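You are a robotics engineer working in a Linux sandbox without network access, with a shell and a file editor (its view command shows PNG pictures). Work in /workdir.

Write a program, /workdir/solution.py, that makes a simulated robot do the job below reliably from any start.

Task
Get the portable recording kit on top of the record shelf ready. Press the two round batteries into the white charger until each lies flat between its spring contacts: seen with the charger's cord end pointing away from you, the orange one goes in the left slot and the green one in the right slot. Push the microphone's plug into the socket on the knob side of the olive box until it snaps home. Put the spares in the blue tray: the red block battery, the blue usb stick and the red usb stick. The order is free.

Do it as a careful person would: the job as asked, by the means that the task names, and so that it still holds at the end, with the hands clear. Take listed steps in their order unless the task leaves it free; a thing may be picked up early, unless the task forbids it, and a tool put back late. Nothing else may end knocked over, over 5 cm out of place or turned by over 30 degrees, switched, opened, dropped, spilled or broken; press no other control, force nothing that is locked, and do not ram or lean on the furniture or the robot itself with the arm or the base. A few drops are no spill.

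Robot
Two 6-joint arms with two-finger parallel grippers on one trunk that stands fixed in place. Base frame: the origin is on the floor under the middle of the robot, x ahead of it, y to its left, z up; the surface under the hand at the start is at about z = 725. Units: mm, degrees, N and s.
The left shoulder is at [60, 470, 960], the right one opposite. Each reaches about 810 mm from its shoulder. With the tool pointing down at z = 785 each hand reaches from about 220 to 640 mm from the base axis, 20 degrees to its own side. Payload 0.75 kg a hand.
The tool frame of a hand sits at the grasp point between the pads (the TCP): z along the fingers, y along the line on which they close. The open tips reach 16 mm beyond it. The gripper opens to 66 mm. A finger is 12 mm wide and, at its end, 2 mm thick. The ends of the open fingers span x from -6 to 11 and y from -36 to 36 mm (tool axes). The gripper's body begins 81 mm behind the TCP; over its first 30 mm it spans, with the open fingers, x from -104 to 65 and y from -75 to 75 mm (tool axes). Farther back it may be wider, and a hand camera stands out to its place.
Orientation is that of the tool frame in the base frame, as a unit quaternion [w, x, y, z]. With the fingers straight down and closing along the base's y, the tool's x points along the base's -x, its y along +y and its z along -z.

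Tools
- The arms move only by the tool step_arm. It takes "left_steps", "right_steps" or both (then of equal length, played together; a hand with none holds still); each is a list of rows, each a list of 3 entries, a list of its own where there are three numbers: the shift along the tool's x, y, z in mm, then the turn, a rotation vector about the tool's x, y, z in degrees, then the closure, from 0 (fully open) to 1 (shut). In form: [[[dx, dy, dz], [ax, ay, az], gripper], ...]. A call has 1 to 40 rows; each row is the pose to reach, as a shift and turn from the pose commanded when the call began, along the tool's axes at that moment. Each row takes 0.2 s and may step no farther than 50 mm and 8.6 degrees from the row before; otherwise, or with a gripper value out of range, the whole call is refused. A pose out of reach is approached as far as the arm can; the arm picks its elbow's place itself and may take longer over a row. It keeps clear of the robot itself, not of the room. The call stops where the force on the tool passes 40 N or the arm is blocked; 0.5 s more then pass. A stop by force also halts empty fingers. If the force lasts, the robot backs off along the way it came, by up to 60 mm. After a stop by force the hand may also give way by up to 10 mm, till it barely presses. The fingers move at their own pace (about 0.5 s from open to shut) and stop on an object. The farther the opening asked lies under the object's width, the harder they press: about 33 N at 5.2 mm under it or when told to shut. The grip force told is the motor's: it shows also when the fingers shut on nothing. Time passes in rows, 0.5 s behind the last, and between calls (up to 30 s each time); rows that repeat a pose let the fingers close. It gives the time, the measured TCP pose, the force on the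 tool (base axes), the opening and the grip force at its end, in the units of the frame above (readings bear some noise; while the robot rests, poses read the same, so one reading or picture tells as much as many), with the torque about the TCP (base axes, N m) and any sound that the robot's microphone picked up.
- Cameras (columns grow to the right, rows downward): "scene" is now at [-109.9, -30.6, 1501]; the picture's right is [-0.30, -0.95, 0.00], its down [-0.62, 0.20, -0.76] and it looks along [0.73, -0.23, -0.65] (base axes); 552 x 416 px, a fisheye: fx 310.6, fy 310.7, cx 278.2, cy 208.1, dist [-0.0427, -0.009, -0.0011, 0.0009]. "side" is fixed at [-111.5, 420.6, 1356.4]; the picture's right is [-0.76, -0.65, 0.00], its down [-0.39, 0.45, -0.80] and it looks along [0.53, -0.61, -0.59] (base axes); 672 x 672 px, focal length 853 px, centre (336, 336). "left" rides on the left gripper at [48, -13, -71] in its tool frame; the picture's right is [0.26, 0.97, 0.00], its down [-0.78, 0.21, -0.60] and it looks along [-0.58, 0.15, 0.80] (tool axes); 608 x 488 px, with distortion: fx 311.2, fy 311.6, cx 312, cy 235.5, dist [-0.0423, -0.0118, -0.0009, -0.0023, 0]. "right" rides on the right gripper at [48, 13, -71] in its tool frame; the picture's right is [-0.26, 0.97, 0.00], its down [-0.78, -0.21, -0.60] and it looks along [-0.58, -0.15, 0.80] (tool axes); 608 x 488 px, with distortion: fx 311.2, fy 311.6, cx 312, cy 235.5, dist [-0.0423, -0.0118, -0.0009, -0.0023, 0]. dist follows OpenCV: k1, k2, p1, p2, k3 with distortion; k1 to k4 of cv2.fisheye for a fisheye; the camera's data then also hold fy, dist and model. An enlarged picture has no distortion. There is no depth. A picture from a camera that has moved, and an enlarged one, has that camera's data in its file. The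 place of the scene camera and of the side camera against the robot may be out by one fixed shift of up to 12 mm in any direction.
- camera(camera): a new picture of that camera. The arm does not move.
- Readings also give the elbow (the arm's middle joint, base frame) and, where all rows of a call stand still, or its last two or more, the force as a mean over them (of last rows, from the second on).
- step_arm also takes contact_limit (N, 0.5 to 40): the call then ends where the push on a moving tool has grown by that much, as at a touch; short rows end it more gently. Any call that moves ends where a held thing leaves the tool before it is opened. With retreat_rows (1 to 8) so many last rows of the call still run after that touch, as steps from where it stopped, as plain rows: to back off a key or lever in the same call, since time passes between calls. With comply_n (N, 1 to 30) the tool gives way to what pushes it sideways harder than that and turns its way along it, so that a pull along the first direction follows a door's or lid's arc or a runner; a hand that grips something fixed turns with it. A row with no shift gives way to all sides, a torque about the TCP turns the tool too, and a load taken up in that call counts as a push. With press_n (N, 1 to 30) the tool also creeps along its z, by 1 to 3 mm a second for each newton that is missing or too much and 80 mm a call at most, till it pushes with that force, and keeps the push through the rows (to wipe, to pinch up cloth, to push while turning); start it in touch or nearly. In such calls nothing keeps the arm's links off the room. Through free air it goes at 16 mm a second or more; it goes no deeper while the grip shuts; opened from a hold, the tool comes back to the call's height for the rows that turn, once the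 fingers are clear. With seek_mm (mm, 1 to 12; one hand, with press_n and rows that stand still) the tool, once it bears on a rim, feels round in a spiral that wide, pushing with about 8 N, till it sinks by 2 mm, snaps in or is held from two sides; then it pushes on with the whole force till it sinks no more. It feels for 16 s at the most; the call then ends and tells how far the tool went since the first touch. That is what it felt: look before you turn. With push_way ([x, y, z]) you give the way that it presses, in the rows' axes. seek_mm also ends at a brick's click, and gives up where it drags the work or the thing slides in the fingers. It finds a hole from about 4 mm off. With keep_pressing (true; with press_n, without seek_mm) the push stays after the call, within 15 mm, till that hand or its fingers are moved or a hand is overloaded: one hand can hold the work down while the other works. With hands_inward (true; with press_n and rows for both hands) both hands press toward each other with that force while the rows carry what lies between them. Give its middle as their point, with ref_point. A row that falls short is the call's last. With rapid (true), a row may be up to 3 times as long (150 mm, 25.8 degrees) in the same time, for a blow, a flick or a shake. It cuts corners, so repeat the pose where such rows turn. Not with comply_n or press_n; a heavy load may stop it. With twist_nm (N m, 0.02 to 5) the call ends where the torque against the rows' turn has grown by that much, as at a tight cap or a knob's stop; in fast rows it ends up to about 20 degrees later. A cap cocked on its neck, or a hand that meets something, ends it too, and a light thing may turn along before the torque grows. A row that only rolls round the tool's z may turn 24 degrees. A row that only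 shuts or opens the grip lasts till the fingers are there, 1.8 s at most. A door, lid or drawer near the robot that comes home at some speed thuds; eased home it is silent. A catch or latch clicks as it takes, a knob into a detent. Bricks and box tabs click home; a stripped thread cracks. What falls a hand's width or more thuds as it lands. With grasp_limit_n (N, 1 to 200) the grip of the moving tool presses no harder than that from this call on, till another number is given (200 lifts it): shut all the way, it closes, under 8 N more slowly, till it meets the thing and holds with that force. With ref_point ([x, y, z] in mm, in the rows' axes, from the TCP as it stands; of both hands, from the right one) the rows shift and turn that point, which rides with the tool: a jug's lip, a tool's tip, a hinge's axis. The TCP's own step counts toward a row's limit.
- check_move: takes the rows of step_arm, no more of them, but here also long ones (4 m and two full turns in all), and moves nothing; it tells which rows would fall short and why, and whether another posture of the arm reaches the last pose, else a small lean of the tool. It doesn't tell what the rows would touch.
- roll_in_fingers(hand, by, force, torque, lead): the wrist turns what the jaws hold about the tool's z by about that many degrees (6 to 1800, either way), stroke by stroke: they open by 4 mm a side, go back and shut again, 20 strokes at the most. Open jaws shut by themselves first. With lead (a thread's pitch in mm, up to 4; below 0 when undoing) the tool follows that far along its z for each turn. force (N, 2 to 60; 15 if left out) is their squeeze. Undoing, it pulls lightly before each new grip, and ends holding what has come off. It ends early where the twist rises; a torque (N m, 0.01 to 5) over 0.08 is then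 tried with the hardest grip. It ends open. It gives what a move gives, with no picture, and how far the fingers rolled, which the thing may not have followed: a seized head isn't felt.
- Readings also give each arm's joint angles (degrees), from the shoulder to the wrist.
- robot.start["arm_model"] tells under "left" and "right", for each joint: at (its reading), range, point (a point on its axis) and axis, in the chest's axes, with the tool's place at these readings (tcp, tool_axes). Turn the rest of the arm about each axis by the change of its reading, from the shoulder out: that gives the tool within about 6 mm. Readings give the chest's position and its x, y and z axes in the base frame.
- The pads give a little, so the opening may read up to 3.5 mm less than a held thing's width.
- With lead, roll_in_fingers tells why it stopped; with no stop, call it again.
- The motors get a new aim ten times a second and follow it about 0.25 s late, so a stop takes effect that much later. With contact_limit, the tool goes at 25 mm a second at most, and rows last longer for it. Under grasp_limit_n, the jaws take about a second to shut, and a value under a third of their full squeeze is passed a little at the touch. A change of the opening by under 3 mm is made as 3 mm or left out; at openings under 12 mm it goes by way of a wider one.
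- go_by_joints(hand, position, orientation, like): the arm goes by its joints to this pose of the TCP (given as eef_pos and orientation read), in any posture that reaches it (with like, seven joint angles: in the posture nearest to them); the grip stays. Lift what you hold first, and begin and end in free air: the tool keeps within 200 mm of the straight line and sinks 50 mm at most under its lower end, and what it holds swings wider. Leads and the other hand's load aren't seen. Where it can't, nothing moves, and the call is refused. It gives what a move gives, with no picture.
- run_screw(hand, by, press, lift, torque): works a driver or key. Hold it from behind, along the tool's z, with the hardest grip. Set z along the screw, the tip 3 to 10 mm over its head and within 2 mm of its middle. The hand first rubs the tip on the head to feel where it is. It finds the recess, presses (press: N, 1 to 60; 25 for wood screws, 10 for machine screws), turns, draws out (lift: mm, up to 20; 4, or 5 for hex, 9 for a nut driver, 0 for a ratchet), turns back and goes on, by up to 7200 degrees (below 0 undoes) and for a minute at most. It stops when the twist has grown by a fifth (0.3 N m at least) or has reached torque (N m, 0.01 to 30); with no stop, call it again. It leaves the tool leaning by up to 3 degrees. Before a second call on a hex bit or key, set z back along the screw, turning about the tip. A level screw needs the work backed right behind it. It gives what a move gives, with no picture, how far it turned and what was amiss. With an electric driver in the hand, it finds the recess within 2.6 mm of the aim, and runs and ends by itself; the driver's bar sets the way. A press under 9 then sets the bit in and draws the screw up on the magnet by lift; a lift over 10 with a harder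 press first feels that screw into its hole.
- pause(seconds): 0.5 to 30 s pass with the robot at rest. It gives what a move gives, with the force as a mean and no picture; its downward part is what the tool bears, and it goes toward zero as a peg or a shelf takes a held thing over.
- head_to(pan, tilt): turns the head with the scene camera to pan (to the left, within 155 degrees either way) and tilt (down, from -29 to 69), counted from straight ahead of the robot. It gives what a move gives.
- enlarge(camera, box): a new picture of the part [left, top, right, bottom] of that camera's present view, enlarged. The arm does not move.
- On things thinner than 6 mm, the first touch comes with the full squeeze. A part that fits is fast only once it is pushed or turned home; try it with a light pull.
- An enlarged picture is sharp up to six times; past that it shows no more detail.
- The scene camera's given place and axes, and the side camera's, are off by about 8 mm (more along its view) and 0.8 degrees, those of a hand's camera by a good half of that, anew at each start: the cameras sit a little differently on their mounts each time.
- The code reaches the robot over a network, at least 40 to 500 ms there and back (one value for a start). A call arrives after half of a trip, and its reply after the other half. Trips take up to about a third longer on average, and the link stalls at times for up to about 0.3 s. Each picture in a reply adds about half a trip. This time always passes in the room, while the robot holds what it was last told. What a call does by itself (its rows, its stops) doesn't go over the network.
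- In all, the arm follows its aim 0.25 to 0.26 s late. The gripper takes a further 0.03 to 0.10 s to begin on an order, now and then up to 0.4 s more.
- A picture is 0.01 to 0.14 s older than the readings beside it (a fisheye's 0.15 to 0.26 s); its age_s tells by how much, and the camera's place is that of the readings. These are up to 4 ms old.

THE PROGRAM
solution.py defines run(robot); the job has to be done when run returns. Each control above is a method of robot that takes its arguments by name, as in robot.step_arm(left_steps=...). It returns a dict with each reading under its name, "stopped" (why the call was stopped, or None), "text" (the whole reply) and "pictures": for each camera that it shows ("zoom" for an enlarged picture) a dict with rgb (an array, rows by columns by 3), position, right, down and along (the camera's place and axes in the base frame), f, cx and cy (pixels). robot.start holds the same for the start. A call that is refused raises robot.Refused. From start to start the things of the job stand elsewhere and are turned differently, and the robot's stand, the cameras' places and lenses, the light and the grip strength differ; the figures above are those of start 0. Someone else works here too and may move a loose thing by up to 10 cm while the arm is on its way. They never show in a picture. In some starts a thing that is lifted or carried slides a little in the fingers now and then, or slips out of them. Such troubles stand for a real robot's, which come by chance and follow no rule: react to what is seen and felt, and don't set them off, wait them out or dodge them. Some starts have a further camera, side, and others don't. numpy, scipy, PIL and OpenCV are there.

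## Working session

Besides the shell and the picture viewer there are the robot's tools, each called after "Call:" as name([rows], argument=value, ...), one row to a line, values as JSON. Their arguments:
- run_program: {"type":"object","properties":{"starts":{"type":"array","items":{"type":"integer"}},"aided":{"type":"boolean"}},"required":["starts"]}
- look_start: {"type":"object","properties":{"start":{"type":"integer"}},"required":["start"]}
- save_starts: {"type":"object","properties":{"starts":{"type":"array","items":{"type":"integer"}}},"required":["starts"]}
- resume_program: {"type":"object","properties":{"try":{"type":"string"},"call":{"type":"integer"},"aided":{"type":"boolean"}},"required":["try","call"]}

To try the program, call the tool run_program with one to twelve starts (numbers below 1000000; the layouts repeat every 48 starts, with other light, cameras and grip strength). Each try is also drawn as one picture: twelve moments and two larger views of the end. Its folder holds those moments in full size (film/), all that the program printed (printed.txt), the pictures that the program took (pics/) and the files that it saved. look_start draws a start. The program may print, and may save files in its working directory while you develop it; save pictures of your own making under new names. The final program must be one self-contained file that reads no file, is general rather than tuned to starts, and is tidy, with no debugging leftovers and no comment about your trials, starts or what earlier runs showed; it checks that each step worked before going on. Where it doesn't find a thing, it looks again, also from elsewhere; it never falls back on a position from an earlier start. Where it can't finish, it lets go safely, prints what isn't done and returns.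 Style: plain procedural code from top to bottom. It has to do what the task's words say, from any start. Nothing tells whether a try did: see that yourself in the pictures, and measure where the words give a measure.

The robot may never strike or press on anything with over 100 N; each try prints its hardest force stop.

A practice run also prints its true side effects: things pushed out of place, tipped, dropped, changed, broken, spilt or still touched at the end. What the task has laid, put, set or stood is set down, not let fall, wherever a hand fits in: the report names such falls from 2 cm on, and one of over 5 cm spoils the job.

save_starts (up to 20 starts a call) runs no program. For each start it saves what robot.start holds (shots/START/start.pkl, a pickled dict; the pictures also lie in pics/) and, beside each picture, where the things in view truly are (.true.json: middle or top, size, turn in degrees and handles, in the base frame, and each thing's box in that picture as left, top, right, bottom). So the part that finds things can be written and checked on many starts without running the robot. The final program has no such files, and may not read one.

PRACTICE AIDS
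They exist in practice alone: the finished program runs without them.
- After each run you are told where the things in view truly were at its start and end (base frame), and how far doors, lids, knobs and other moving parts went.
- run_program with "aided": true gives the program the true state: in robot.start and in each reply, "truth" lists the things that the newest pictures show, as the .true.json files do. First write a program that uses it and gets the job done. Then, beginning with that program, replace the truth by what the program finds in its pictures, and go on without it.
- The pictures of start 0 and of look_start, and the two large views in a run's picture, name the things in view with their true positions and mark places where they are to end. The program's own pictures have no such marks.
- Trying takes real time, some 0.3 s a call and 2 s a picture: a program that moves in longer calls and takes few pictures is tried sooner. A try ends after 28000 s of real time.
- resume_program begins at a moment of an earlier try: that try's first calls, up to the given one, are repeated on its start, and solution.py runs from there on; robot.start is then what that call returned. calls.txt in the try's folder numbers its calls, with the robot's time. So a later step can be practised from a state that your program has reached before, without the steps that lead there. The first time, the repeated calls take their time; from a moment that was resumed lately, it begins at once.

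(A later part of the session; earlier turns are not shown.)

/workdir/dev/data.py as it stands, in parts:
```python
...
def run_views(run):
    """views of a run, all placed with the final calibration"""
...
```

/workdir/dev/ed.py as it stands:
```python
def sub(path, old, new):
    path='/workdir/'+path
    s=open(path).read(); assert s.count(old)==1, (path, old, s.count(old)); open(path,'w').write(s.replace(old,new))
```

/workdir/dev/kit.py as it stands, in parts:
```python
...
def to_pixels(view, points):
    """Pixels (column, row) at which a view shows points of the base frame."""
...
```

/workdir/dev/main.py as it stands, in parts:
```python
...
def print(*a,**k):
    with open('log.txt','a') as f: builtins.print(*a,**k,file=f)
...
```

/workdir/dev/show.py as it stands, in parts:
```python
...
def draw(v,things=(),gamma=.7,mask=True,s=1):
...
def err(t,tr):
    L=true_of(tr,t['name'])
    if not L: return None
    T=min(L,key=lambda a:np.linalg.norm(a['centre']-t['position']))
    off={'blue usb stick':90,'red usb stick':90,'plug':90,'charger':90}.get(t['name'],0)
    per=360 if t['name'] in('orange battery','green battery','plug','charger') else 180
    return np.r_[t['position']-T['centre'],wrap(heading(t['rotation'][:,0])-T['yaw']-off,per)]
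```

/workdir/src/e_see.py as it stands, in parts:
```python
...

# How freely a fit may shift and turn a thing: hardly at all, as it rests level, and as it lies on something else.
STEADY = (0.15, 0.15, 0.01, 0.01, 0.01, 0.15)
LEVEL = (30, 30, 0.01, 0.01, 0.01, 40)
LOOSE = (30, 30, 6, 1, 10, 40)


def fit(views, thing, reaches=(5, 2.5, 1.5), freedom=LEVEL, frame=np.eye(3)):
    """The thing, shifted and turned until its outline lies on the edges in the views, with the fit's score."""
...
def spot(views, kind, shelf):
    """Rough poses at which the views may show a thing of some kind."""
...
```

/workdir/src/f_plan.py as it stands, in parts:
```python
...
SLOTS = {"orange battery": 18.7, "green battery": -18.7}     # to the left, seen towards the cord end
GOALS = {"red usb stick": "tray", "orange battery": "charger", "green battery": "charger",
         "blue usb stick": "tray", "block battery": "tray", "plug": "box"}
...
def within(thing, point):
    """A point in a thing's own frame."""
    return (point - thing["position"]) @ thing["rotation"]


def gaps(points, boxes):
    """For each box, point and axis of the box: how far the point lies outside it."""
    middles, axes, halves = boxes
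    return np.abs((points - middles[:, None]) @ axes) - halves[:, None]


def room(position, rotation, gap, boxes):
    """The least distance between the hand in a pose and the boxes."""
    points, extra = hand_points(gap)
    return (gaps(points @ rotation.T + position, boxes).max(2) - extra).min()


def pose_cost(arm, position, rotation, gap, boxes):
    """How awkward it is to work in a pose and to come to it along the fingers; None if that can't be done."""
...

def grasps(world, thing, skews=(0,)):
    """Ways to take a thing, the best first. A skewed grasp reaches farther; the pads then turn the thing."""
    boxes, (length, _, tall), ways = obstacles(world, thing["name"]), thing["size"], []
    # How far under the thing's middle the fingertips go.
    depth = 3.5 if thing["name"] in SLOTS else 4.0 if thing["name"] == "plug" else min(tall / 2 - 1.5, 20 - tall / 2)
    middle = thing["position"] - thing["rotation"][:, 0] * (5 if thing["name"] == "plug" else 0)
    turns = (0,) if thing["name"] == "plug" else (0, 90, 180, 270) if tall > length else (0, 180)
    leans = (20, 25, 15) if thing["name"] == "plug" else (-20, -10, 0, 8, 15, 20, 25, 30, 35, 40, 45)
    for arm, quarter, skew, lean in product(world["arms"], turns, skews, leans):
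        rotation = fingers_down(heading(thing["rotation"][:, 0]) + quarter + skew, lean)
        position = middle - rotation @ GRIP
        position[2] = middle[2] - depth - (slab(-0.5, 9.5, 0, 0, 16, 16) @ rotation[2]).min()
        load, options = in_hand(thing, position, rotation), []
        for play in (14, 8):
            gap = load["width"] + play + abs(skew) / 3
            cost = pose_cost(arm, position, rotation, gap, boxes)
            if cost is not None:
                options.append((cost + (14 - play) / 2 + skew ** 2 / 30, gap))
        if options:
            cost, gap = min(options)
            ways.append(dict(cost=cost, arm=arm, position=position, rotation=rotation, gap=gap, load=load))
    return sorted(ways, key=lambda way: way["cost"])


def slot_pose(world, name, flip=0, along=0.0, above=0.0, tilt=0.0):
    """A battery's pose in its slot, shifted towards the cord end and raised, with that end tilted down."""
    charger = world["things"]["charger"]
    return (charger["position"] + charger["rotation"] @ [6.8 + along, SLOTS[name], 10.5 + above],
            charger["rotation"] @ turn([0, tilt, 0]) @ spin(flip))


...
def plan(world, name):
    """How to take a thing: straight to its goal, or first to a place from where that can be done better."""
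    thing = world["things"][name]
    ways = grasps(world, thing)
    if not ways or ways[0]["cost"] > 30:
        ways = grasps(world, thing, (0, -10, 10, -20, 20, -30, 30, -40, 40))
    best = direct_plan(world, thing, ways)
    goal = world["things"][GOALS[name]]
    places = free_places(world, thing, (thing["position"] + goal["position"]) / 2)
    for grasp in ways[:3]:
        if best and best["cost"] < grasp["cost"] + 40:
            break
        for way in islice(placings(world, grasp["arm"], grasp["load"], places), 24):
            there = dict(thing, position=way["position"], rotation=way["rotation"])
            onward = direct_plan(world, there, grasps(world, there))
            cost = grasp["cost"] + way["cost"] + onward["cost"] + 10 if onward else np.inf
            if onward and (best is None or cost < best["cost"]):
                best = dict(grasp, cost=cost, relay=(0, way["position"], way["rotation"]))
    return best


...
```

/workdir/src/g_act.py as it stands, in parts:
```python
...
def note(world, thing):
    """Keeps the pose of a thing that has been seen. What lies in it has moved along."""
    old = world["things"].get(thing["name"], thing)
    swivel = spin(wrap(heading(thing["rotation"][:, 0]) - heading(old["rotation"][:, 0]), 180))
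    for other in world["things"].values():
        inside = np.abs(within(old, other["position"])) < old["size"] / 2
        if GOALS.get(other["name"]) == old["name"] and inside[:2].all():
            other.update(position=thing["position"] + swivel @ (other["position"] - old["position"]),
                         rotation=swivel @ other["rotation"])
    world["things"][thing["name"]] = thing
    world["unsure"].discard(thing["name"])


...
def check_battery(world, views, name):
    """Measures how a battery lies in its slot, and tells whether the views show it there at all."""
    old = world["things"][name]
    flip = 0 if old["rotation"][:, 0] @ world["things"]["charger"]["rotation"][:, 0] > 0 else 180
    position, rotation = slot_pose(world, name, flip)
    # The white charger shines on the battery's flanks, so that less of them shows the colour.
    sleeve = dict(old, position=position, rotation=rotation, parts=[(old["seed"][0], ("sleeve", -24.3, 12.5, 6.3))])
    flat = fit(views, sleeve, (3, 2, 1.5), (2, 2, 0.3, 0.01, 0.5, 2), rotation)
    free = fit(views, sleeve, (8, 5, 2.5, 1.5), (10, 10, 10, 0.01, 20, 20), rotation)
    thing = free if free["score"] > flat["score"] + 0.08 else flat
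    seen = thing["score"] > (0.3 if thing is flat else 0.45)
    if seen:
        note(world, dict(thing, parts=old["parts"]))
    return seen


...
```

View /workdir/runs/048_start58/film.png

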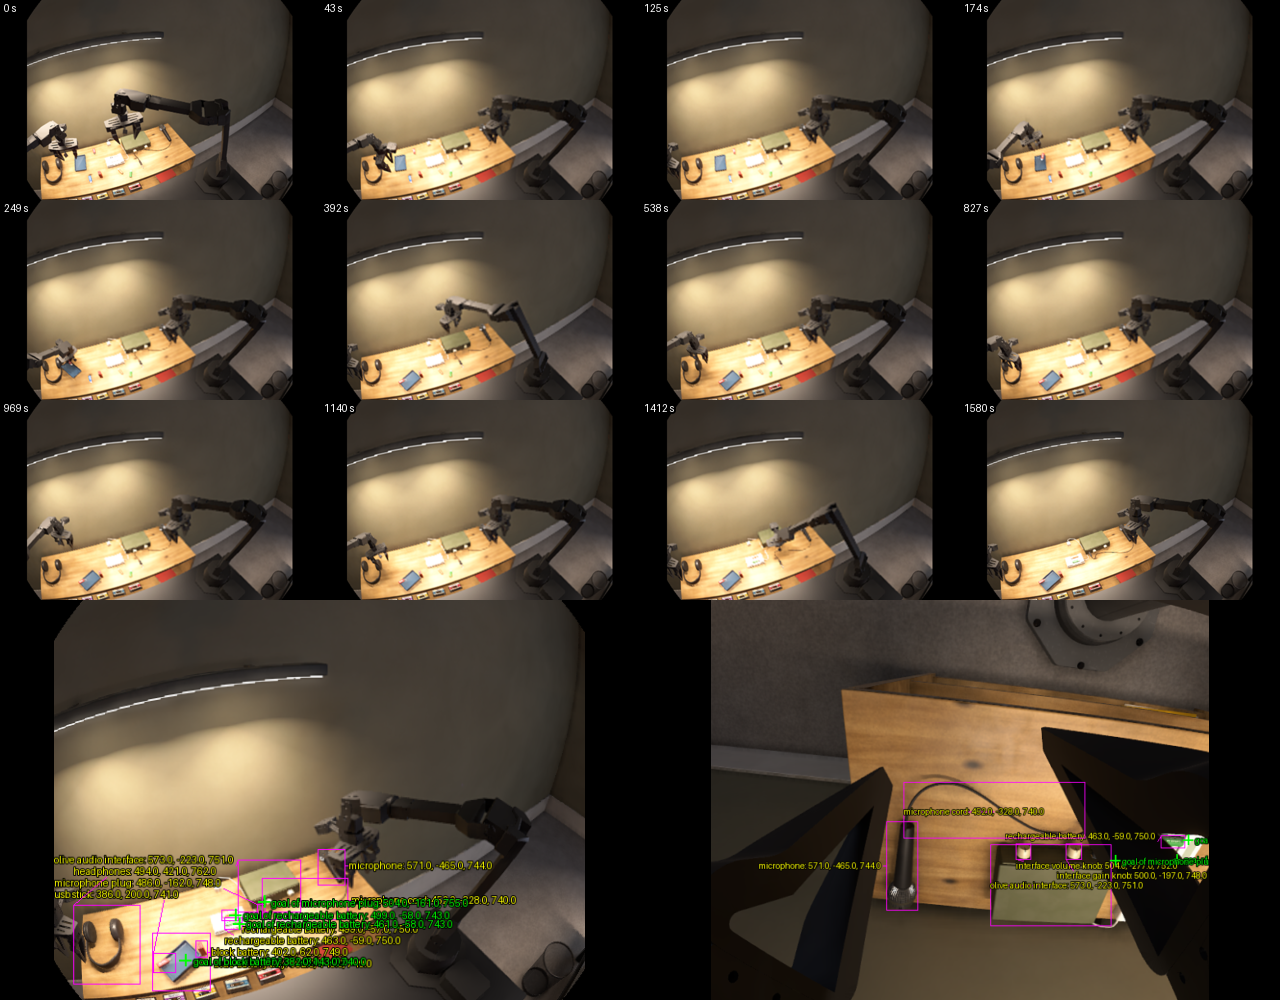

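```bash
cd /workdir && grep -n -A22 "DROP orange" runs/048_start51/log.txt | cut -c1-170; echo ------; grep -n -A12 "DROP green" runs/048_start54/log.txt | cut -c1-170; echo ...; awk '$1>=200 && $1<=455' runs/048_start54/log.txt | grep -v "plug\|socket\|push\|shift\|box" | cut -c1-170 | head -60; cat dev/data.py dev/show.py; sed -n '/^def detour/,/^def withdraw/p' src/g_act.py
```

```text
22:86 !! DROP orange battery row 23 28 [444. -51. 792.]
23-   # 87 step_arm let go for practice None [444. -51. 792.] [-6. -7.  0.] [ 50.  62.   0.  40.  -8.  84. 136.] 28
24-87 !! the arm was stopped: let go for practice
25-   94 see charger True 0.81 0.09 [431.78 -48.98 740.92] [1.78 1.02 1.92 0.29]
26-   98 see orange battery False 0.69 0.27 [445.52 -41.12 733.42] [  9.52   8.88 -22.58 -38.36]
27-   98 see orange battery False 0.69 0.27 [445.52 -41.12 733.42] [  9.52   8.88 -22.58 -38.36]
28-   98 see orange battery False 0.69 0.27 [445.52 -41.12 733.42] [  9.52   8.88 -22.58 -38.36]
29-   112 see orange battery False 0.69 0.27 [445.52 -41.12 733.42] [  9.52   8.88 -22.58 -38.36]
30-   112 see orange battery False 0.69 0.27 [445.52 -41.12 733.42] [  9.52   8.88 -22.58 -38.36]
31-112 !! the orange battery was not found
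32-   117 see charger True 0.81 0.09 [431.73 -48.93 740.92] [1.73 1.07 1.92 0.28]
33-   121 see orange battery False 0.69 0.27 [445.47 -41.07 733.42] [  9.47   8.93 -22.58 -38.37]
34-   121 see orange battery False 0.69 0.27 [445.47 -41.07 733.42] [  9.47   8.93 -22.58 -38.37]
35-   121 see orange battery False 0.69 0.27 [445.47 -41.07 733.42] [  9.47   8.93 -22.58 -38.37]
36-   135 see orange battery False 0.69 0.27 [445.47 -41.07 733.42] [  9.47   8.93 -22.58 -38.37]
37-   135 see orange battery False 0.69 0.27 [445.47 -41.07 733.42] [  9.47   8.93 -22.58 -38.37]
38-135 !! the orange battery was not found
39-   140 see charger True 0.78 0.09 [431.84 -48.74 740.92] [1.84 1.26 1.92 0.2 ]
40-   144 see orange battery False 0.69 0.27 [445.6  -40.9  733.42] [  9.6    9.1  -22.58 -38.45]
41-   144 see orange battery False 0.69 0.27 [445.6  -40.9  733.42] [  9.6    9.1  -22.58 -38.45]
42-   144 see orange battery False 0.69 0.27 [445.6  -40.9  733.42] [  9.6    9.1  -22.58 -38.45]
43-   158 see orange battery False 0.69 0.27 [445.6  -40.9  733.42] [  9.6    9.1  -22.58 -38.45]
44-   158 see orange battery False 0.69 0.27 [445.6  -40.9  733.42] [  9.6    9.1  -22.58 -38.45]
------
47:155 !! DROP green battery row 16 17 [417.  -5. 796.]
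48-   # 156 step_arm let go for practice None [417.  -5. 796.] [ 0. -2.  3.] [ 51.  58.   0.  47.   7.  70. -40.] 17
49-156 !! the arm was stopped: let go for practice
50-   164 see charger True 0.64 0.11 [435.46  -1.77 739.23] [ 4.46  1.23  0.23 -0.39]
51-   168 see green battery False 0.63 0.25 [419.65  -4.82 731.72] [ -9.35  -2.82 -25.28  -2.43]
52-   168 see green battery False 0.63 0.25 [419.65  -4.82 731.72] [ -9.35  -2.82 -25.28  -2.43]
53-   168 see green battery True 0.69 0.56 [433.06  10.5  756.73] [   4.06   12.5    -0.27 -179.89]
54-168 t 408.0 BRING blue usb stick l c12 y0 l8 g26 
55-   172 see blue usb stick True 0.79 0.31 [354.88 191.72 728.72] [ 3.88  1.72 -0.28  0.15]
56-179 !! DROP blue usb stick row 25 27 [500. 318. 778.]
57-   # 180 step_arm let go for practice None [500. 318. 778.] [-17.   6.   3.] [ 20.  42.   0.  82.  -3.  64. 147.] 27
58-180 !! the arm was stopped: let go for practice
59-   187 see tray True 0.94 0.15 [473.61 296.94 731.73] [ 3.61  0.94 -0.27  0.64]
...
201 !! DROP block battery row 10 17 [449. 267. 800.]
202 !! the arm was stopped: let go for practice
   209 see tray True 0.95 0.14 [473.52 296.72 731.73] [ 3.52  0.72 -0.27  0.73]
   213 see block battery False 0.85 0.22 [456.06 268.16 747.23] [-5.94 -8.84  4.23 -2.02]
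   213 see block battery True 0.46 0.18 [466.72 276.42 737.47] [ 4.72 -0.58 -5.53 88.09]
213 t 523.6 BRING green battery l c46 y-89 l15 g22 
   216 see green battery False 0.69 0.56 [433.06  10.5  756.73] [   4.06   12.5    -0.27 -179.89]
   216 see green battery True 0.52 0.32 [435.97 -23.86 731.72] [ -15.03  -12.86  -18.28 -177.38]
216 !! the green battery has been moved
253 !! the arm was stopped: let go for practice
   281 load 0.48 [ 1.31  0.11 13.68] moved [ 0.82  0.11 -0.22] [-0.09 -1.97 -0.41] err [3.48 1.44 3.26 0.07] gap 10.8 tilt 92.1 [90]
303 !! there is no way to take the green battery
   308 see charger True 0.66 0.11 [435.37  -1.83 739.23] [ 4.37  1.17  0.23 -0.24]
   312 see green battery False 0.52 0.32 [435.95 -23.92 731.72] [ -15.05  -12.92  -18.28 -177.23]
   312 see green battery False 0.52 0.32 [435.95 -23.92 731.72] [ -15.05  -12.92  -18.28 -177.23]
   312 see green battery True 0.68 0.64 [432.81  10.61 757.12] [   3.81   12.61    0.12 -179.28]
312 t 778.9 BRING green battery l c44 y-88 l20 g22 
   316 see green battery False 0.68 0.64 [432.81  10.61 757.12] [   3.81   12.61    0.12 -179.28]
   316 see green battery False 0.68 0.64 [432.81  10.61 757.12] [   3.81   12.61    0.12 -179.28]
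316 !! the green battery is not where it was
   323 see charger True 0.63 0.11 [435.57  -1.63 739.23] [ 4.57  1.37  0.23 -0.46]
   329 see green battery True 0.48 0.19 [433.91  10.76 757.12] [   4.91   12.76    0.12 -179.65]
329 t 832.1 BRING green battery l c52 y-89 l15 g22 
   332 see green battery False 0.48 0.19 [433.91  10.76 757.12] [   4.91   12.76    0.12 -179.65]
   332 see green battery True 0.56 0.33 [436.3  -25.35 731.72] [ -14.7   -14.35  -18.28 -178.13]
332 !! the green battery has been moved
332 !! there is no way to take the green battery
   339 see charger True 0.68 0.11 [435.47  -2.07 739.23] [ 4.47  0.93  0.23 -0.41]
   343 see green battery False 0.56 0.33 [436.22 -25.79 731.73] [ -14.78  -14.79  -18.27 -178.09]
   343 see green battery False 0.56 0.33 [436.22 -25.79 731.73] [ -14.78  -14.79  -18.27 -178.09]
   343 see green battery True 0.70 0.66 [432.83  10.87 756.82] [   3.83   12.87   -0.18 -179.48]
343 t 878.2 BRING green battery l c44 y-88 l15 g22 
   346 see green battery True 0.48 0.29 [433.13  10.43 756.82] [   4.13   12.43   -0.18 -178.97]
   354 seat_battery
   356 load 0.40 [ 5.32 -0.07 13.8 ] moved [-0.59 -0.07 -0.02] [0.03 1.12 0.07] err [   4.53   12.53    0.63 -179.28] gap 12.7 tilt 98.9 
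   356 see charger True 0.57 0.21 [435.96  -1.15 739.23] [ 4.96  1.85  0.23 -0.13]
   376 see charger True 0.65 0.12 [434.42   0.32 739.23] [ 4.42  1.32  0.23 -0.34]
   376 slot 0.90 [ 0.46 -3.01  3.85] -0.288 False [([449.0, -9.0, 750.0], 58), ([408.0, -19.0, 757.0], 131)]
   382 see charger True 0.74 0.07 [434.27   0.32 739.23] [ 4.27  1.32  0.23 -0.27]
   382 slot 0.93 [ 0.12 -2.95  4.22] -0.279 False [([449.0, -9.0, 750.0], 58), ([408.0, -19.0, 757.0], 131)]
382 t 959.1 BRING green battery l c18 y-95 l30 g28 
   385 slot 0.82 [ 0.85 -2.67  4.11] -0.286 False [([449.0, -9.0, 750.0], 58), ([408.0, -19.0, 757.0], 131)]
   392 seat_battery
   394 load 0.35 [ 6.34 -0.03 14.39] moved [ 0.13 -0.03  0.07] [0.02 0.07 0.05] err [   4.26   12.76    0.83 -179.13] gap 13.0 tilt 98.4 
   394 see charger True 0.58 0.20 [433.36   1.14 739.23] [4.36 1.14 0.23 0.89]
   416 see charger True 0.68 0.11 [431.18  -1.41 739.23] [4.18 1.59 0.23 0.14]
   416 slot 0.90 [-3.9  -4.85  7.26] -0.17 False [([447.0, -10.0, 750.0], 61), ([402.0, -19.0, 756.0], 100)]
   422 see charger True 0.75 0.07 [430.98  -1.4  739.23] [3.98 1.6  0.23 0.18]
   422 slot 0.96 [-2.49 -4.29  4.62] -0.244 False [([447.0, -10.0, 750.0], 61), ([402.0, -19.0, 756.0], 100)]
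   427 see charger True 0.73 0.11 [431.16  -1.99 739.23] [4.16 1.01 0.23 0.04]
   427 slot 0.69 [-0.1   1.18  0.02] -0.0 True [([447.0, -10.0, 750.0], 61), ([402.0, -19.0, 756.0], 100)]
   433 see tray True 0.95 0.17 [473.71 297.01 731.73] [ 3.71  1.01 -0.27  0.65]
   433 see red usb stick False 0.84 0.17 [445.76 276.47 732.73] [-27.24 -24.53  -0.27 -20.34]
   433 see blue usb stick True 0.83 0.16 [509.21 313.34 728.73] [ 6.21  1.34 -4.27  0.58]
   433 see block battery True 0.54 0.17 [464.85 275.74 737.47] [  2.85  -1.26  -5.53 -89.52]
   437 see red usb stick False 0.84 0.17 [445.76 276.47 732.73] [-27.24 -24.53  -0.27 -20.34]
   437 see red usb stick False 0.84 0.17 [445.76 276.47 732.73] [-27.24 -24.53  -0.27 -20.34]
   437 see red usb stick False 0.84 0.17 [445.76 276.47 732.73] [-27.24 -24.53  -0.27 -20.34]
   450 see red usb stick False 0.84 0.17 [445.76 276.47 732.73] [-27.24 -24.53  -0.27 -20.34]
   450 see red usb stick False 0.84 0.17 [445.76 276.47 732.73] [-27.24 -24.53  -0.27 -20.34]
from show import *
import glob
def run_views(run):
    """views of a run, all placed with the final calibration"""
    V=pickle.load(open(f'/workdir/runs/{run}/views.pkl','rb'))
    snaps=sorted(glob.glob(f'/workdir/runs/{run}/snap*.pkl'),key=lambda p:int(p.split('snap')[-1][:-4]))
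    w=pickle.load(open(snaps[0],'rb'));arms={a['name']:a for a in w['arms']}
    out=[]
    for v in V:
        f=fresh(v);f['arm']=arms[v['arm']['name']];f['wood']=f['arm']['wood'];place_view(f);f.update(n=v['n'],truth=v['truth'],load=v['load']);out.append(f)
    return w,out
RUNS=['037_start5','037_start9','037_start14','041_start10','041_start25','041_start26','041_start34']
import sys,pickle
sys.path.insert(0,'/workdir/dev')
from kit import *
from scipy.optimize import least_squares
from mont import mont
np.set_printoptions(precision=2,suppress=True,linewidth=200)
def fresh(v): return {k:v[k] for k in ('rgb','gap','lens','focal','centre','q','tcp','tool','place','axes','arm','tag','wood') if k in v}
def draw(v,things=(),gamma=.7,mask=True,s=1):
    im=np.clip(255*(v['rgb'][...,::-1]/255.)**gamma,0,255).astype(np.uint8)
    im=cv2.resize(im,None,fx=s,fy=s,interpolation=cv2.INTER_CUBIC)
    if mask:
        cs=cv2.findContours((in_sight(v)<.5).astype(np.uint8),cv2.RETR_LIST,cv2.CHAIN_APPROX_NONE)[0]
        cv2.drawContours(im,[c*s for c in cs],-1,(0,0,255),1)
    for t in things:
        for cue,shape in t['parts']:
            P=part_outline(v,t,shape,1.5)[0]
            P=P[unit(P-v['place'])@v['axes'][:,2]>.58]
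            for p in (to_pixels(v,P)+.5)*s-.5:
                if abs(p).max()<5000: cv2.circle(im,(int(p[0]*8),int(p[1]*8)),4,(255,0,255),-1,cv2.LINE_AA,3)
    return im
def true_of(tr,name):
    pick=lambda k:[t for t in tr if k in t['name']]
    if name in('orange battery','green battery'): return pick('rechargeable')
    return pick({'blue usb stick':'usb','red usb stick':'usb','tray':'tray','charger':'battery charger','box':'olive','plug':'microphone plug'}.get(name,name))
def err(t,tr):
    L=true_of(tr,t['name'])
    if not L: return None
    T=min(L,key=lambda a:np.linalg.norm(a['centre']-t['position']))
    off={'blue usb stick':90,'red usb stick':90,'plug':90,'charger':90}.get(t['name'],0)
    per=360 if t['name'] in('orange battery','green battery','plug','charger') else 180
    return np.r_[t['position']-T['centre'],wrap(heading(t['rotation'][:,0])-T['yaw']-off,per)]
def detour(world, arm, q, boxes):
    """How far the hand and its load must go up, and back from the wall, to pass safely in a posture."""
    position, rotation = tool_pose(arm, q)
    points = hand_points(arm["gap"])[0]
    if arm["load"]:
        corners = lattice(-1, 1, -1, 1, -1, 1, 1.5) * extent(arm["load"])
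        points = np.r_[points, corners @ arm["load"]["rotation"].T + arm["load"]["position"]]
    points = points @ rotation.T + position
    outside = gaps(points, boxes)
    tops = boxes[0][:, 2] + (np.abs(boxes[1][:, 2]) * boxes[2]).sum(1)
    ground = np.where(outside[1:, :, :2].max(2) < 20, tops[1:, None], 0).max(0, initial=world["shelf"] + 14)
    return max(0, (ground + 16 - points[:, 2]).max()), max(0, 6 - outside[0, :, 0].min())


def travel(world, arm, position, rotation):
    """Goes to a pose, low over the shelf but clear of the things on it. An idle other arm makes way first."""
    goal = posture(arm, position, rotation)
    if goal is None:
        raise Failed("a pose is out of reach")
    for other in world["arms"]:
        if other is not arm and not other["parked"] and not other["load"]:
            withdraw(world, other)
    if arm["adrift"]:
        anchor(arm)
    arm["parked"], start, origin = False, arm["q"], tool_pose(arm)[0]
    boxes = obstacles(world, arm["load"]["name"] if arm["load"] else None)
    count = int(max(np.linalg.norm(position - origin) / 22, np.abs(goal - start).max() / 5)) + 3
    postures = [start + (goal - start) * share for share in gentle(count)]
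    poses = [tool_pose(arm, q) for q in postures]
    needs = np.array([detour(world, arm, q, boxes) for q in postures])
    heights = np.array([pose[0][2] for pose in poses])
    # The way goes no lower than the straight line, and rises and sinks gradually.
    lifts = np.maximum(needs[:, 0], np.interp(gentle(count), [0, 1], [origin[2], position[2]]) - heights)
    slope = 8 * np.abs(np.subtract.outer(range(count + 1), range(count + 1)))
    lifts, backs = (np.maximum(need - slope, 0).max(1) for need in (lifts, needs[:, 1]))
    path = [start]
    for q, (point, facing), lift, back in zip(postures, poses, lifts, backs):
        shifted = inverse(arm, point + lift * UP - back * world["wall"][1][:, 0], facing, q + arm["offset"])
        raised = q + lift / forward(arm, q)[2][2, 1] * np.array([0, 1, 0, 0, -1, 0])
        path.append(raised if shifted is None or np.abs(shifted - q).max() > 30 else shifted - arm["offset"])
    rise, sink = (np.linspace(a, b, int(np.abs(b - a).max() / 1.5) + 2)[1:] for a, b in (path[:2], (path[-1], goal)))
    follow(arm, list(rise) + path[2:] + list(sink))


def withdraw(world, arm):
```

```bash
cd /workdir/dev && cat mont.py && cat > t40.py <<'EOF'
from data import *
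ims=[]
for run,ns,key in (('048_start51',(96,98),0),('048_start54',(166,168,216),1),('048_start54',(435,437),2)):
    w,V=run_views(run)
    for v in V:
        if v['n'] in ns:
            c={0:[440,-56,755],1:[429,-2,757],2:[473,301,733]}[key]
            p=to_pixels(v,np.array(c,float)+[3,1,0]).astype(int)
            im=draw(v,[],mask=False)
            im=cv2.copyMakeBorder(im,100,100,100,100,0)
            im=cv2.resize(im[p[1]+20:p[1]+180,p[0]+20:p[0]+180],None,fx=2,fy=2,interpolation=cv2.INTER_CUBIC)
            cv2.putText(im,'%s %d'%(run[-2:],v['n']),(5,20),0,.6,(0,255,255),2)
            ims.append(im)
print(len(ims))
while len(ims)%4: ims.append(ims[0]*0)
cv2.imwrite('../view/a.png',np.vstack([np.hstack(ims[i:i+4]) for i in range(0,len(ims),4)]))
EOF
python3 t40.py
```

```text
import sys, cv2, numpy as np
def mont(ims, cols, out, w=None):
    ims=[cv2.imread(i) if isinstance(i,str) else i for i in ims]
    if w: ims=[cv2.resize(i,(w,int(i.shape[0]*w/i.shape[1])),interpolation=cv2.INTER_AREA if w<i.shape[1] else cv2.INTER_CUBIC) for i in ims]
    H=max(i.shape[0] for i in ims); W=max(i.shape[1] for i in ims)
    rows=(len(ims)+cols-1)//cols
    M=np.zeros((rows*H,cols*W,3),np.uint8)
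    for k,i in enumerate(ims):
        M[k//cols*H:k//cols*H+i.shape[0],k%cols*W:k%cols*W+i.shape[1]]=i
    cv2.imwrite(out,M)
if __name__=='__main__':
    mont(sys.argv[4:],int(sys.argv[2]),sys.argv[1],int(sys.argv[3]) or None)
7
```

View /workdir/view/a.png

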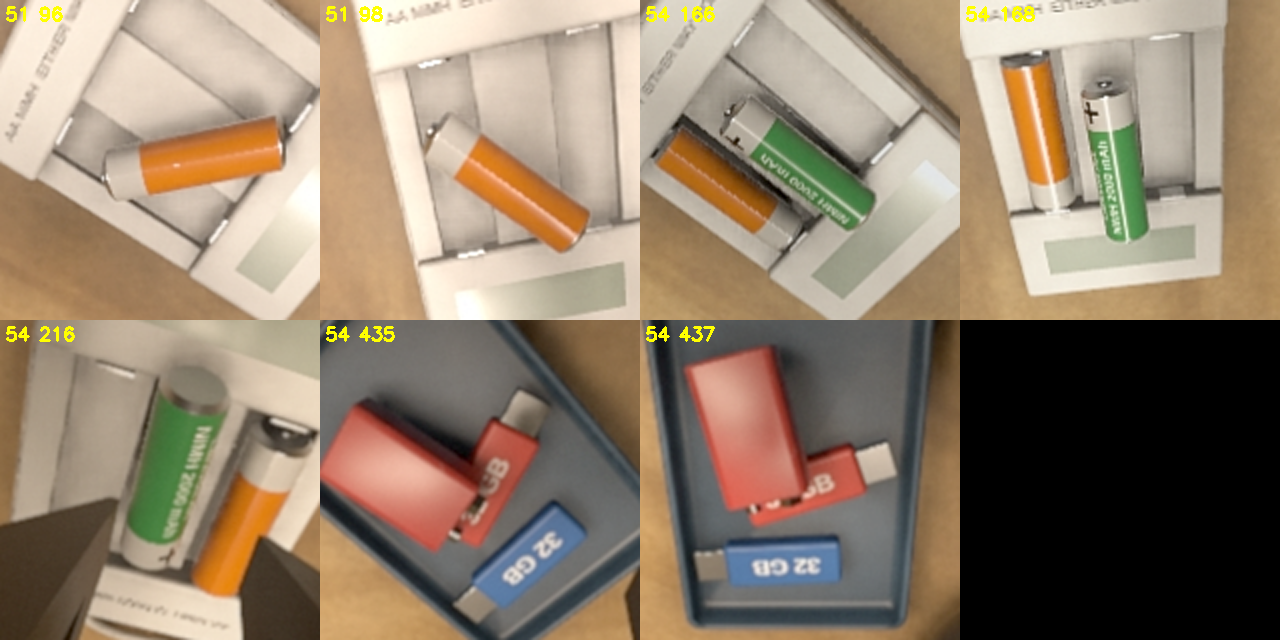

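```bash
cd /workdir && cp -r src src_bak_1540 && cd dev && cat ed.py t33.py | head -50 && python3 - <<'EOF'
from ed import sub
sub('src/f_plan.py','''def grasps(world, thing, skews=(0,)):
    """Ways to take a thing, the best first. A skewed grasp reaches farther; the pads then turn the thing."""
''','''def grasps(world, thing, skews=(0,)):
    """Ways to take a thing, the best first.

    A skewed grasp reaches farther; the pads then turn the thing. A skew of 90 degrees takes it by its ends.
    """
''')
sub('src/f_plan.py','''            gap = load["width"] + play + abs(skew) / 3
            cost = pose_cost(arm, position, rotation, gap, boxes)
            if cost is not None:
                options.append((cost + (14 - play) / 2 + skew ** 2 / 30, gap))
''','''            gap = load["width"] + play + load["skew"] / 3
            cost = pose_cost(arm, position, rotation, gap, boxes)
            # Nothing else may get between the fingers as they close.
            if cost is not None and all(room(position, rotation, narrower, boxes) > -1.5
                                        for narrower in np.arange(load["width"] + 2, gap, 4)):
                options.append((cost + (14 - play) / 2 + min(skew ** 2 / 30, 55), gap))
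''')
sub('src/f_plan.py','''        ways = grasps(world, thing, (0, -10, 10, -20, 20, -30, 30, -40, 40))
''','''        ways = grasps(world, thing, [*range(-40, 41, 10)] + [90] * (name in SLOTS))
''')
sub('src/g_act.py','''    """Measures how a battery lies in its slot, and tells whether the views show it there at all."""
    old = world["things"][name]
    flip = 0 if old["rotation"][:, 0] @ world["things"]["charger"]["rotation"][:, 0] > 0 else 180
    position, rotation = slot_pose(world, name, flip)
    # The white charger shines on the battery's flanks, so that less of them shows the colour.
    sleeve = dict(old, position=position, rotation=rotation, parts=[(old["seed"][0], ("sleeve", -24.3, 12.5, 6.3))])
    flat = fit(views, sleeve, (3, 2, 1.5), (2, 2, 0.3, 0.01, 0.5, 2), rotation)
    free = fit(views, sleeve, (8, 5, 2.5, 1.5), (10, 10, 10, 0.01, 20, 20), rotation)
    thing = free if free["score"] > flat["score"] + 0.08 else flat
''','''    """Measures how a battery lies in its slot or elsewhere on the charger, and tells whether it shows there at all."""
    old, charger = world["things"][name], world["things"]["charger"]
    # On the white charger the pale end doesn't show, so the battery is taken to point the way it did before.
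    position, rotation = slot_pose(world, name, 0 if old["rotation"][:, 0] @ charger["rotation"][:, 0] > 0 else 180)
    starts = [(position, rotation)] + [(point + 6 * axes[:, 0], axes)
                                       for point, axes in spot(views, old, world["shelf"] + 22)
                                       if axes[:, 0] @ old["rotation"][:, 0] > 0 and lies_over(charger, point)]
    # The charger also shines on the battery's flanks, so that less of them shows the colour.
    sleeve = dict(old, position=position, rotation=rotation, parts=[(old["seed"][0], ("sleeve", -24.3, 12.5, 6.3))])
    flat = fit(views, sleeve, (3, 2, 1.5), (2, 2, 0.3, 0.01, 0.5, 2), rotation)
    free = max((fit(views, dict(sleeve, position=point, rotation=axes), (8, 5, 2.5, 1.5), ASKEW, axes)
                for point, axes in starts), key=lambda thing: thing["score"])
    thing = free if free["score"] > flat["score"] + 0.08 else flat
''')
sub('src/e_see.py','''LOOSE = (30, 30, 6, 1, 10, 40)
''','''LOOSE = (30, 30, 6, 1, 10, 40)
ASKEW = (10, 10, 10, 0.01, 20, 20)
''')
sub('src/e_see.py','''# How freely a fit may shift and turn a thing: hardly at all, as it rests level, and as it lies on something else.
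''','''# How freely a fit may shift and turn a thing: hardly at all, as it rests level, on another thing, or tilted.
''')
sub('src/f_plan.py','''def gaps(points, boxes):''','''def lies_over(thing, point):
    return np.all(np.abs(within(thing, point))[:2] < thing["size"][:2] / 2)


def gaps(points, boxes):''')
sub('src/g_act.py','''        inside = np.abs(within(old, other["position"])) < old["size"] / 2
        if GOALS.get(other["name"]) == old["name"] and inside[:2].all():
''','''        if GOALS.get(other["name"]) == old["name"] and lies_over(old, other["position"]):
''')
EOF
sh build.sh
cat > t41.py <<'EOF'
from data import *
import copy,time
def world_at(run,n):
    snaps=sorted(glob.glob(f'/workdir/runs/{run}/snap*.pkl'),key=lambda p:int(p.split('snap')[-1][:-4]))
    p=[s for s in snaps if int(s.split('snap')[-1][:-4])<=n][-1]
    w=pickle.load(open(p,'rb'));w.setdefault('clutter',[]);return w
if __name__=='__main__':
  for run,ns,name,n0 in (('048_start51',(96,98),'orange battery',98),('048_start51',(96,),'orange battery',98),('048_start54',(166,168),'green battery',166),('048_start54',(216,),'green battery',166),('048_start54',(316,),'green battery',166),('048_start54',(332,),'green battery',166)):
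    _,V=run_views(run);w=world_at(run,n0)
    vs=[v for v in V if v['n'] in ns]
    r=check_battery(w,vs,name);t=w['things'][name]
    print(run,ns,r,'%.2f'%t['score'],t['position'],t['rotation'][2,0],err(t,vs[0]['truth']))
    if r and len(ns)>1:
        p=plan(w,name);print(p and (p['cost'],p['gap'],p['relay']))
  w=world_at('048_start56',297);print(w['things']['orange battery']['position']);t0=time.time();p=plan(w,'orange battery');print(p and (p['cost'],p['gap'],p['relay'],p['load']['width']),time.time()-t0)
  w=world_at('048_start58',85);p=plan(w,'red usb stick');print(p and (p['cost'],p['gap'],p['relay'],p['load']['width']))
EOF
python3 t41.py
```

```text
def sub(path, old, new):
    path='/workdir/'+path
    s=open(path).read(); assert s.count(old)==1, (path, old, s.count(old)); open(path,'w').write(s.replace(old,new))
from t21 import *
from multiprocessing import Pool
def sim(args):
    s,dx,seed=args
    w=world_of(s);w['unsure']=set();t0=time.time();out=[];T=w['things']
    rng=np.random.default_rng(seed*100+s)
    for t in T.values(): t['position']=t['position']+[dx,0,0]
    w['wall']=(w['wall'][0]+[dx+12,0,0],)+w['wall'][1:]
    if seed:
        name=['red usb stick','blue usb stick','orange battery','green battery','block battery','tray'][rng.integers(6)]
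        x0=T['charger']['position'][0]-430
        for k in range(500):
            p=T[name]['position']+spin(rng.uniform(0,360))[:,0]*rng.uniform(30,100);R=spin(rng.uniform(-30,30))@T[name]['rotation']
            P=(lattice(-1,1,-1,1,0,0,.3)*extent(T[name]))@R.T+p
            if gaps(P,obstacles(w,name))[...,:2].max(2).min()>12 and P[:,0].min()>245+x0 and P[:,0].max()<610+x0 and P[:,1].max()<T['charger']['position'][1]+370 and np.linalg.norm(p-T['tray']['position'])>(75 if name!='tray' else 0): break
        T[name]=dict(T[name],position=p,rotation=R);out.append('MOVED %s %s %.0f'%(name[:6],p[:2].round(),heading(R[:,0])))
    names=[n for n in GOALS if n!='plug']
    for k in range(12):
        if not names: break
        name,p=next_move(w,names)
        if p is None: out.append('NONE '+str(names));break
        out.append(name[:3]+' '+describe(p))
        if p['relay'] is not None: T[name]=dict(T[name],position=p['relay'][1],rotation=p['relay'][2]);continue
        way=next(placings(w,p['arm'],p['load'],goal_places(w,p['load'])))
        T[name]=dict(T[name],position=way['position'],rotation=way['rotation']);names.remove(name)
    return '%d %.0fs '%(s,time.time()-t0)+'|'.join(out).replace(' cost ','').replace('yaw ','y').replace('lean ','l').replace('gap ','g')
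if __name__=='__main__':
    dx,seed=float(sys.argv[1]),int(sys.argv[2])
    with Pool(1) as P:
        for r in P.imap(sim,[(s,dx,seed) for s in range(36)]): print(r,flush=True)
048_start51 (96, 98) True 0.73 [438.53 -48.25 755.38] -0.02784598927245478 [ 2.53  1.75 -0.62 -0.87]
(np.float64(20.731140590332025), np.float64(22.00034759134175), None)
048_start51 (96,) True 0.71 [439.95 -48.02 752.09] 0.05116102200939927 [ 3.95  1.98 -3.91 -2.41]
048_start54 (166, 168) True 0.91 [432.99  -1.94 758.15] -0.08642472165189335 [3.99 0.06 1.15 0.07]
(np.float64(46.75234006925565), np.float64(22.01809827766477), None)
048_start54 (216,) True 0.83 [433.4   -3.64 754.83] -0.03781713655564367 [ 4.4  -1.64 -2.17 -0.02]
048_start54 (316,) True 0.79 [433.95  -6.04 753.41] -0.033721812083440904 [ 4.95 -4.04 -3.59 -1.15]
048_start54 (332,) True 0.82 [433.55  -4.49 753.95] -0.03167934962502642 [ 4.55 -2.49 -3.05 -0.28]
[ 385.48 -122.4   734.05]
(np.float64(97.34674236375949), np.float64(64.00000065002878), (0, array([ 344.  , -108.  ,  734.05]), array([[1., 0., 0.],
       [0., 1., 0.],
       [0., 0., 1.]])), np.float64(50.0)) 23.75498652458191
(np.float64(62.40352397228612), np.float64(25.500000044543743), None, np.float64(17.5))
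```

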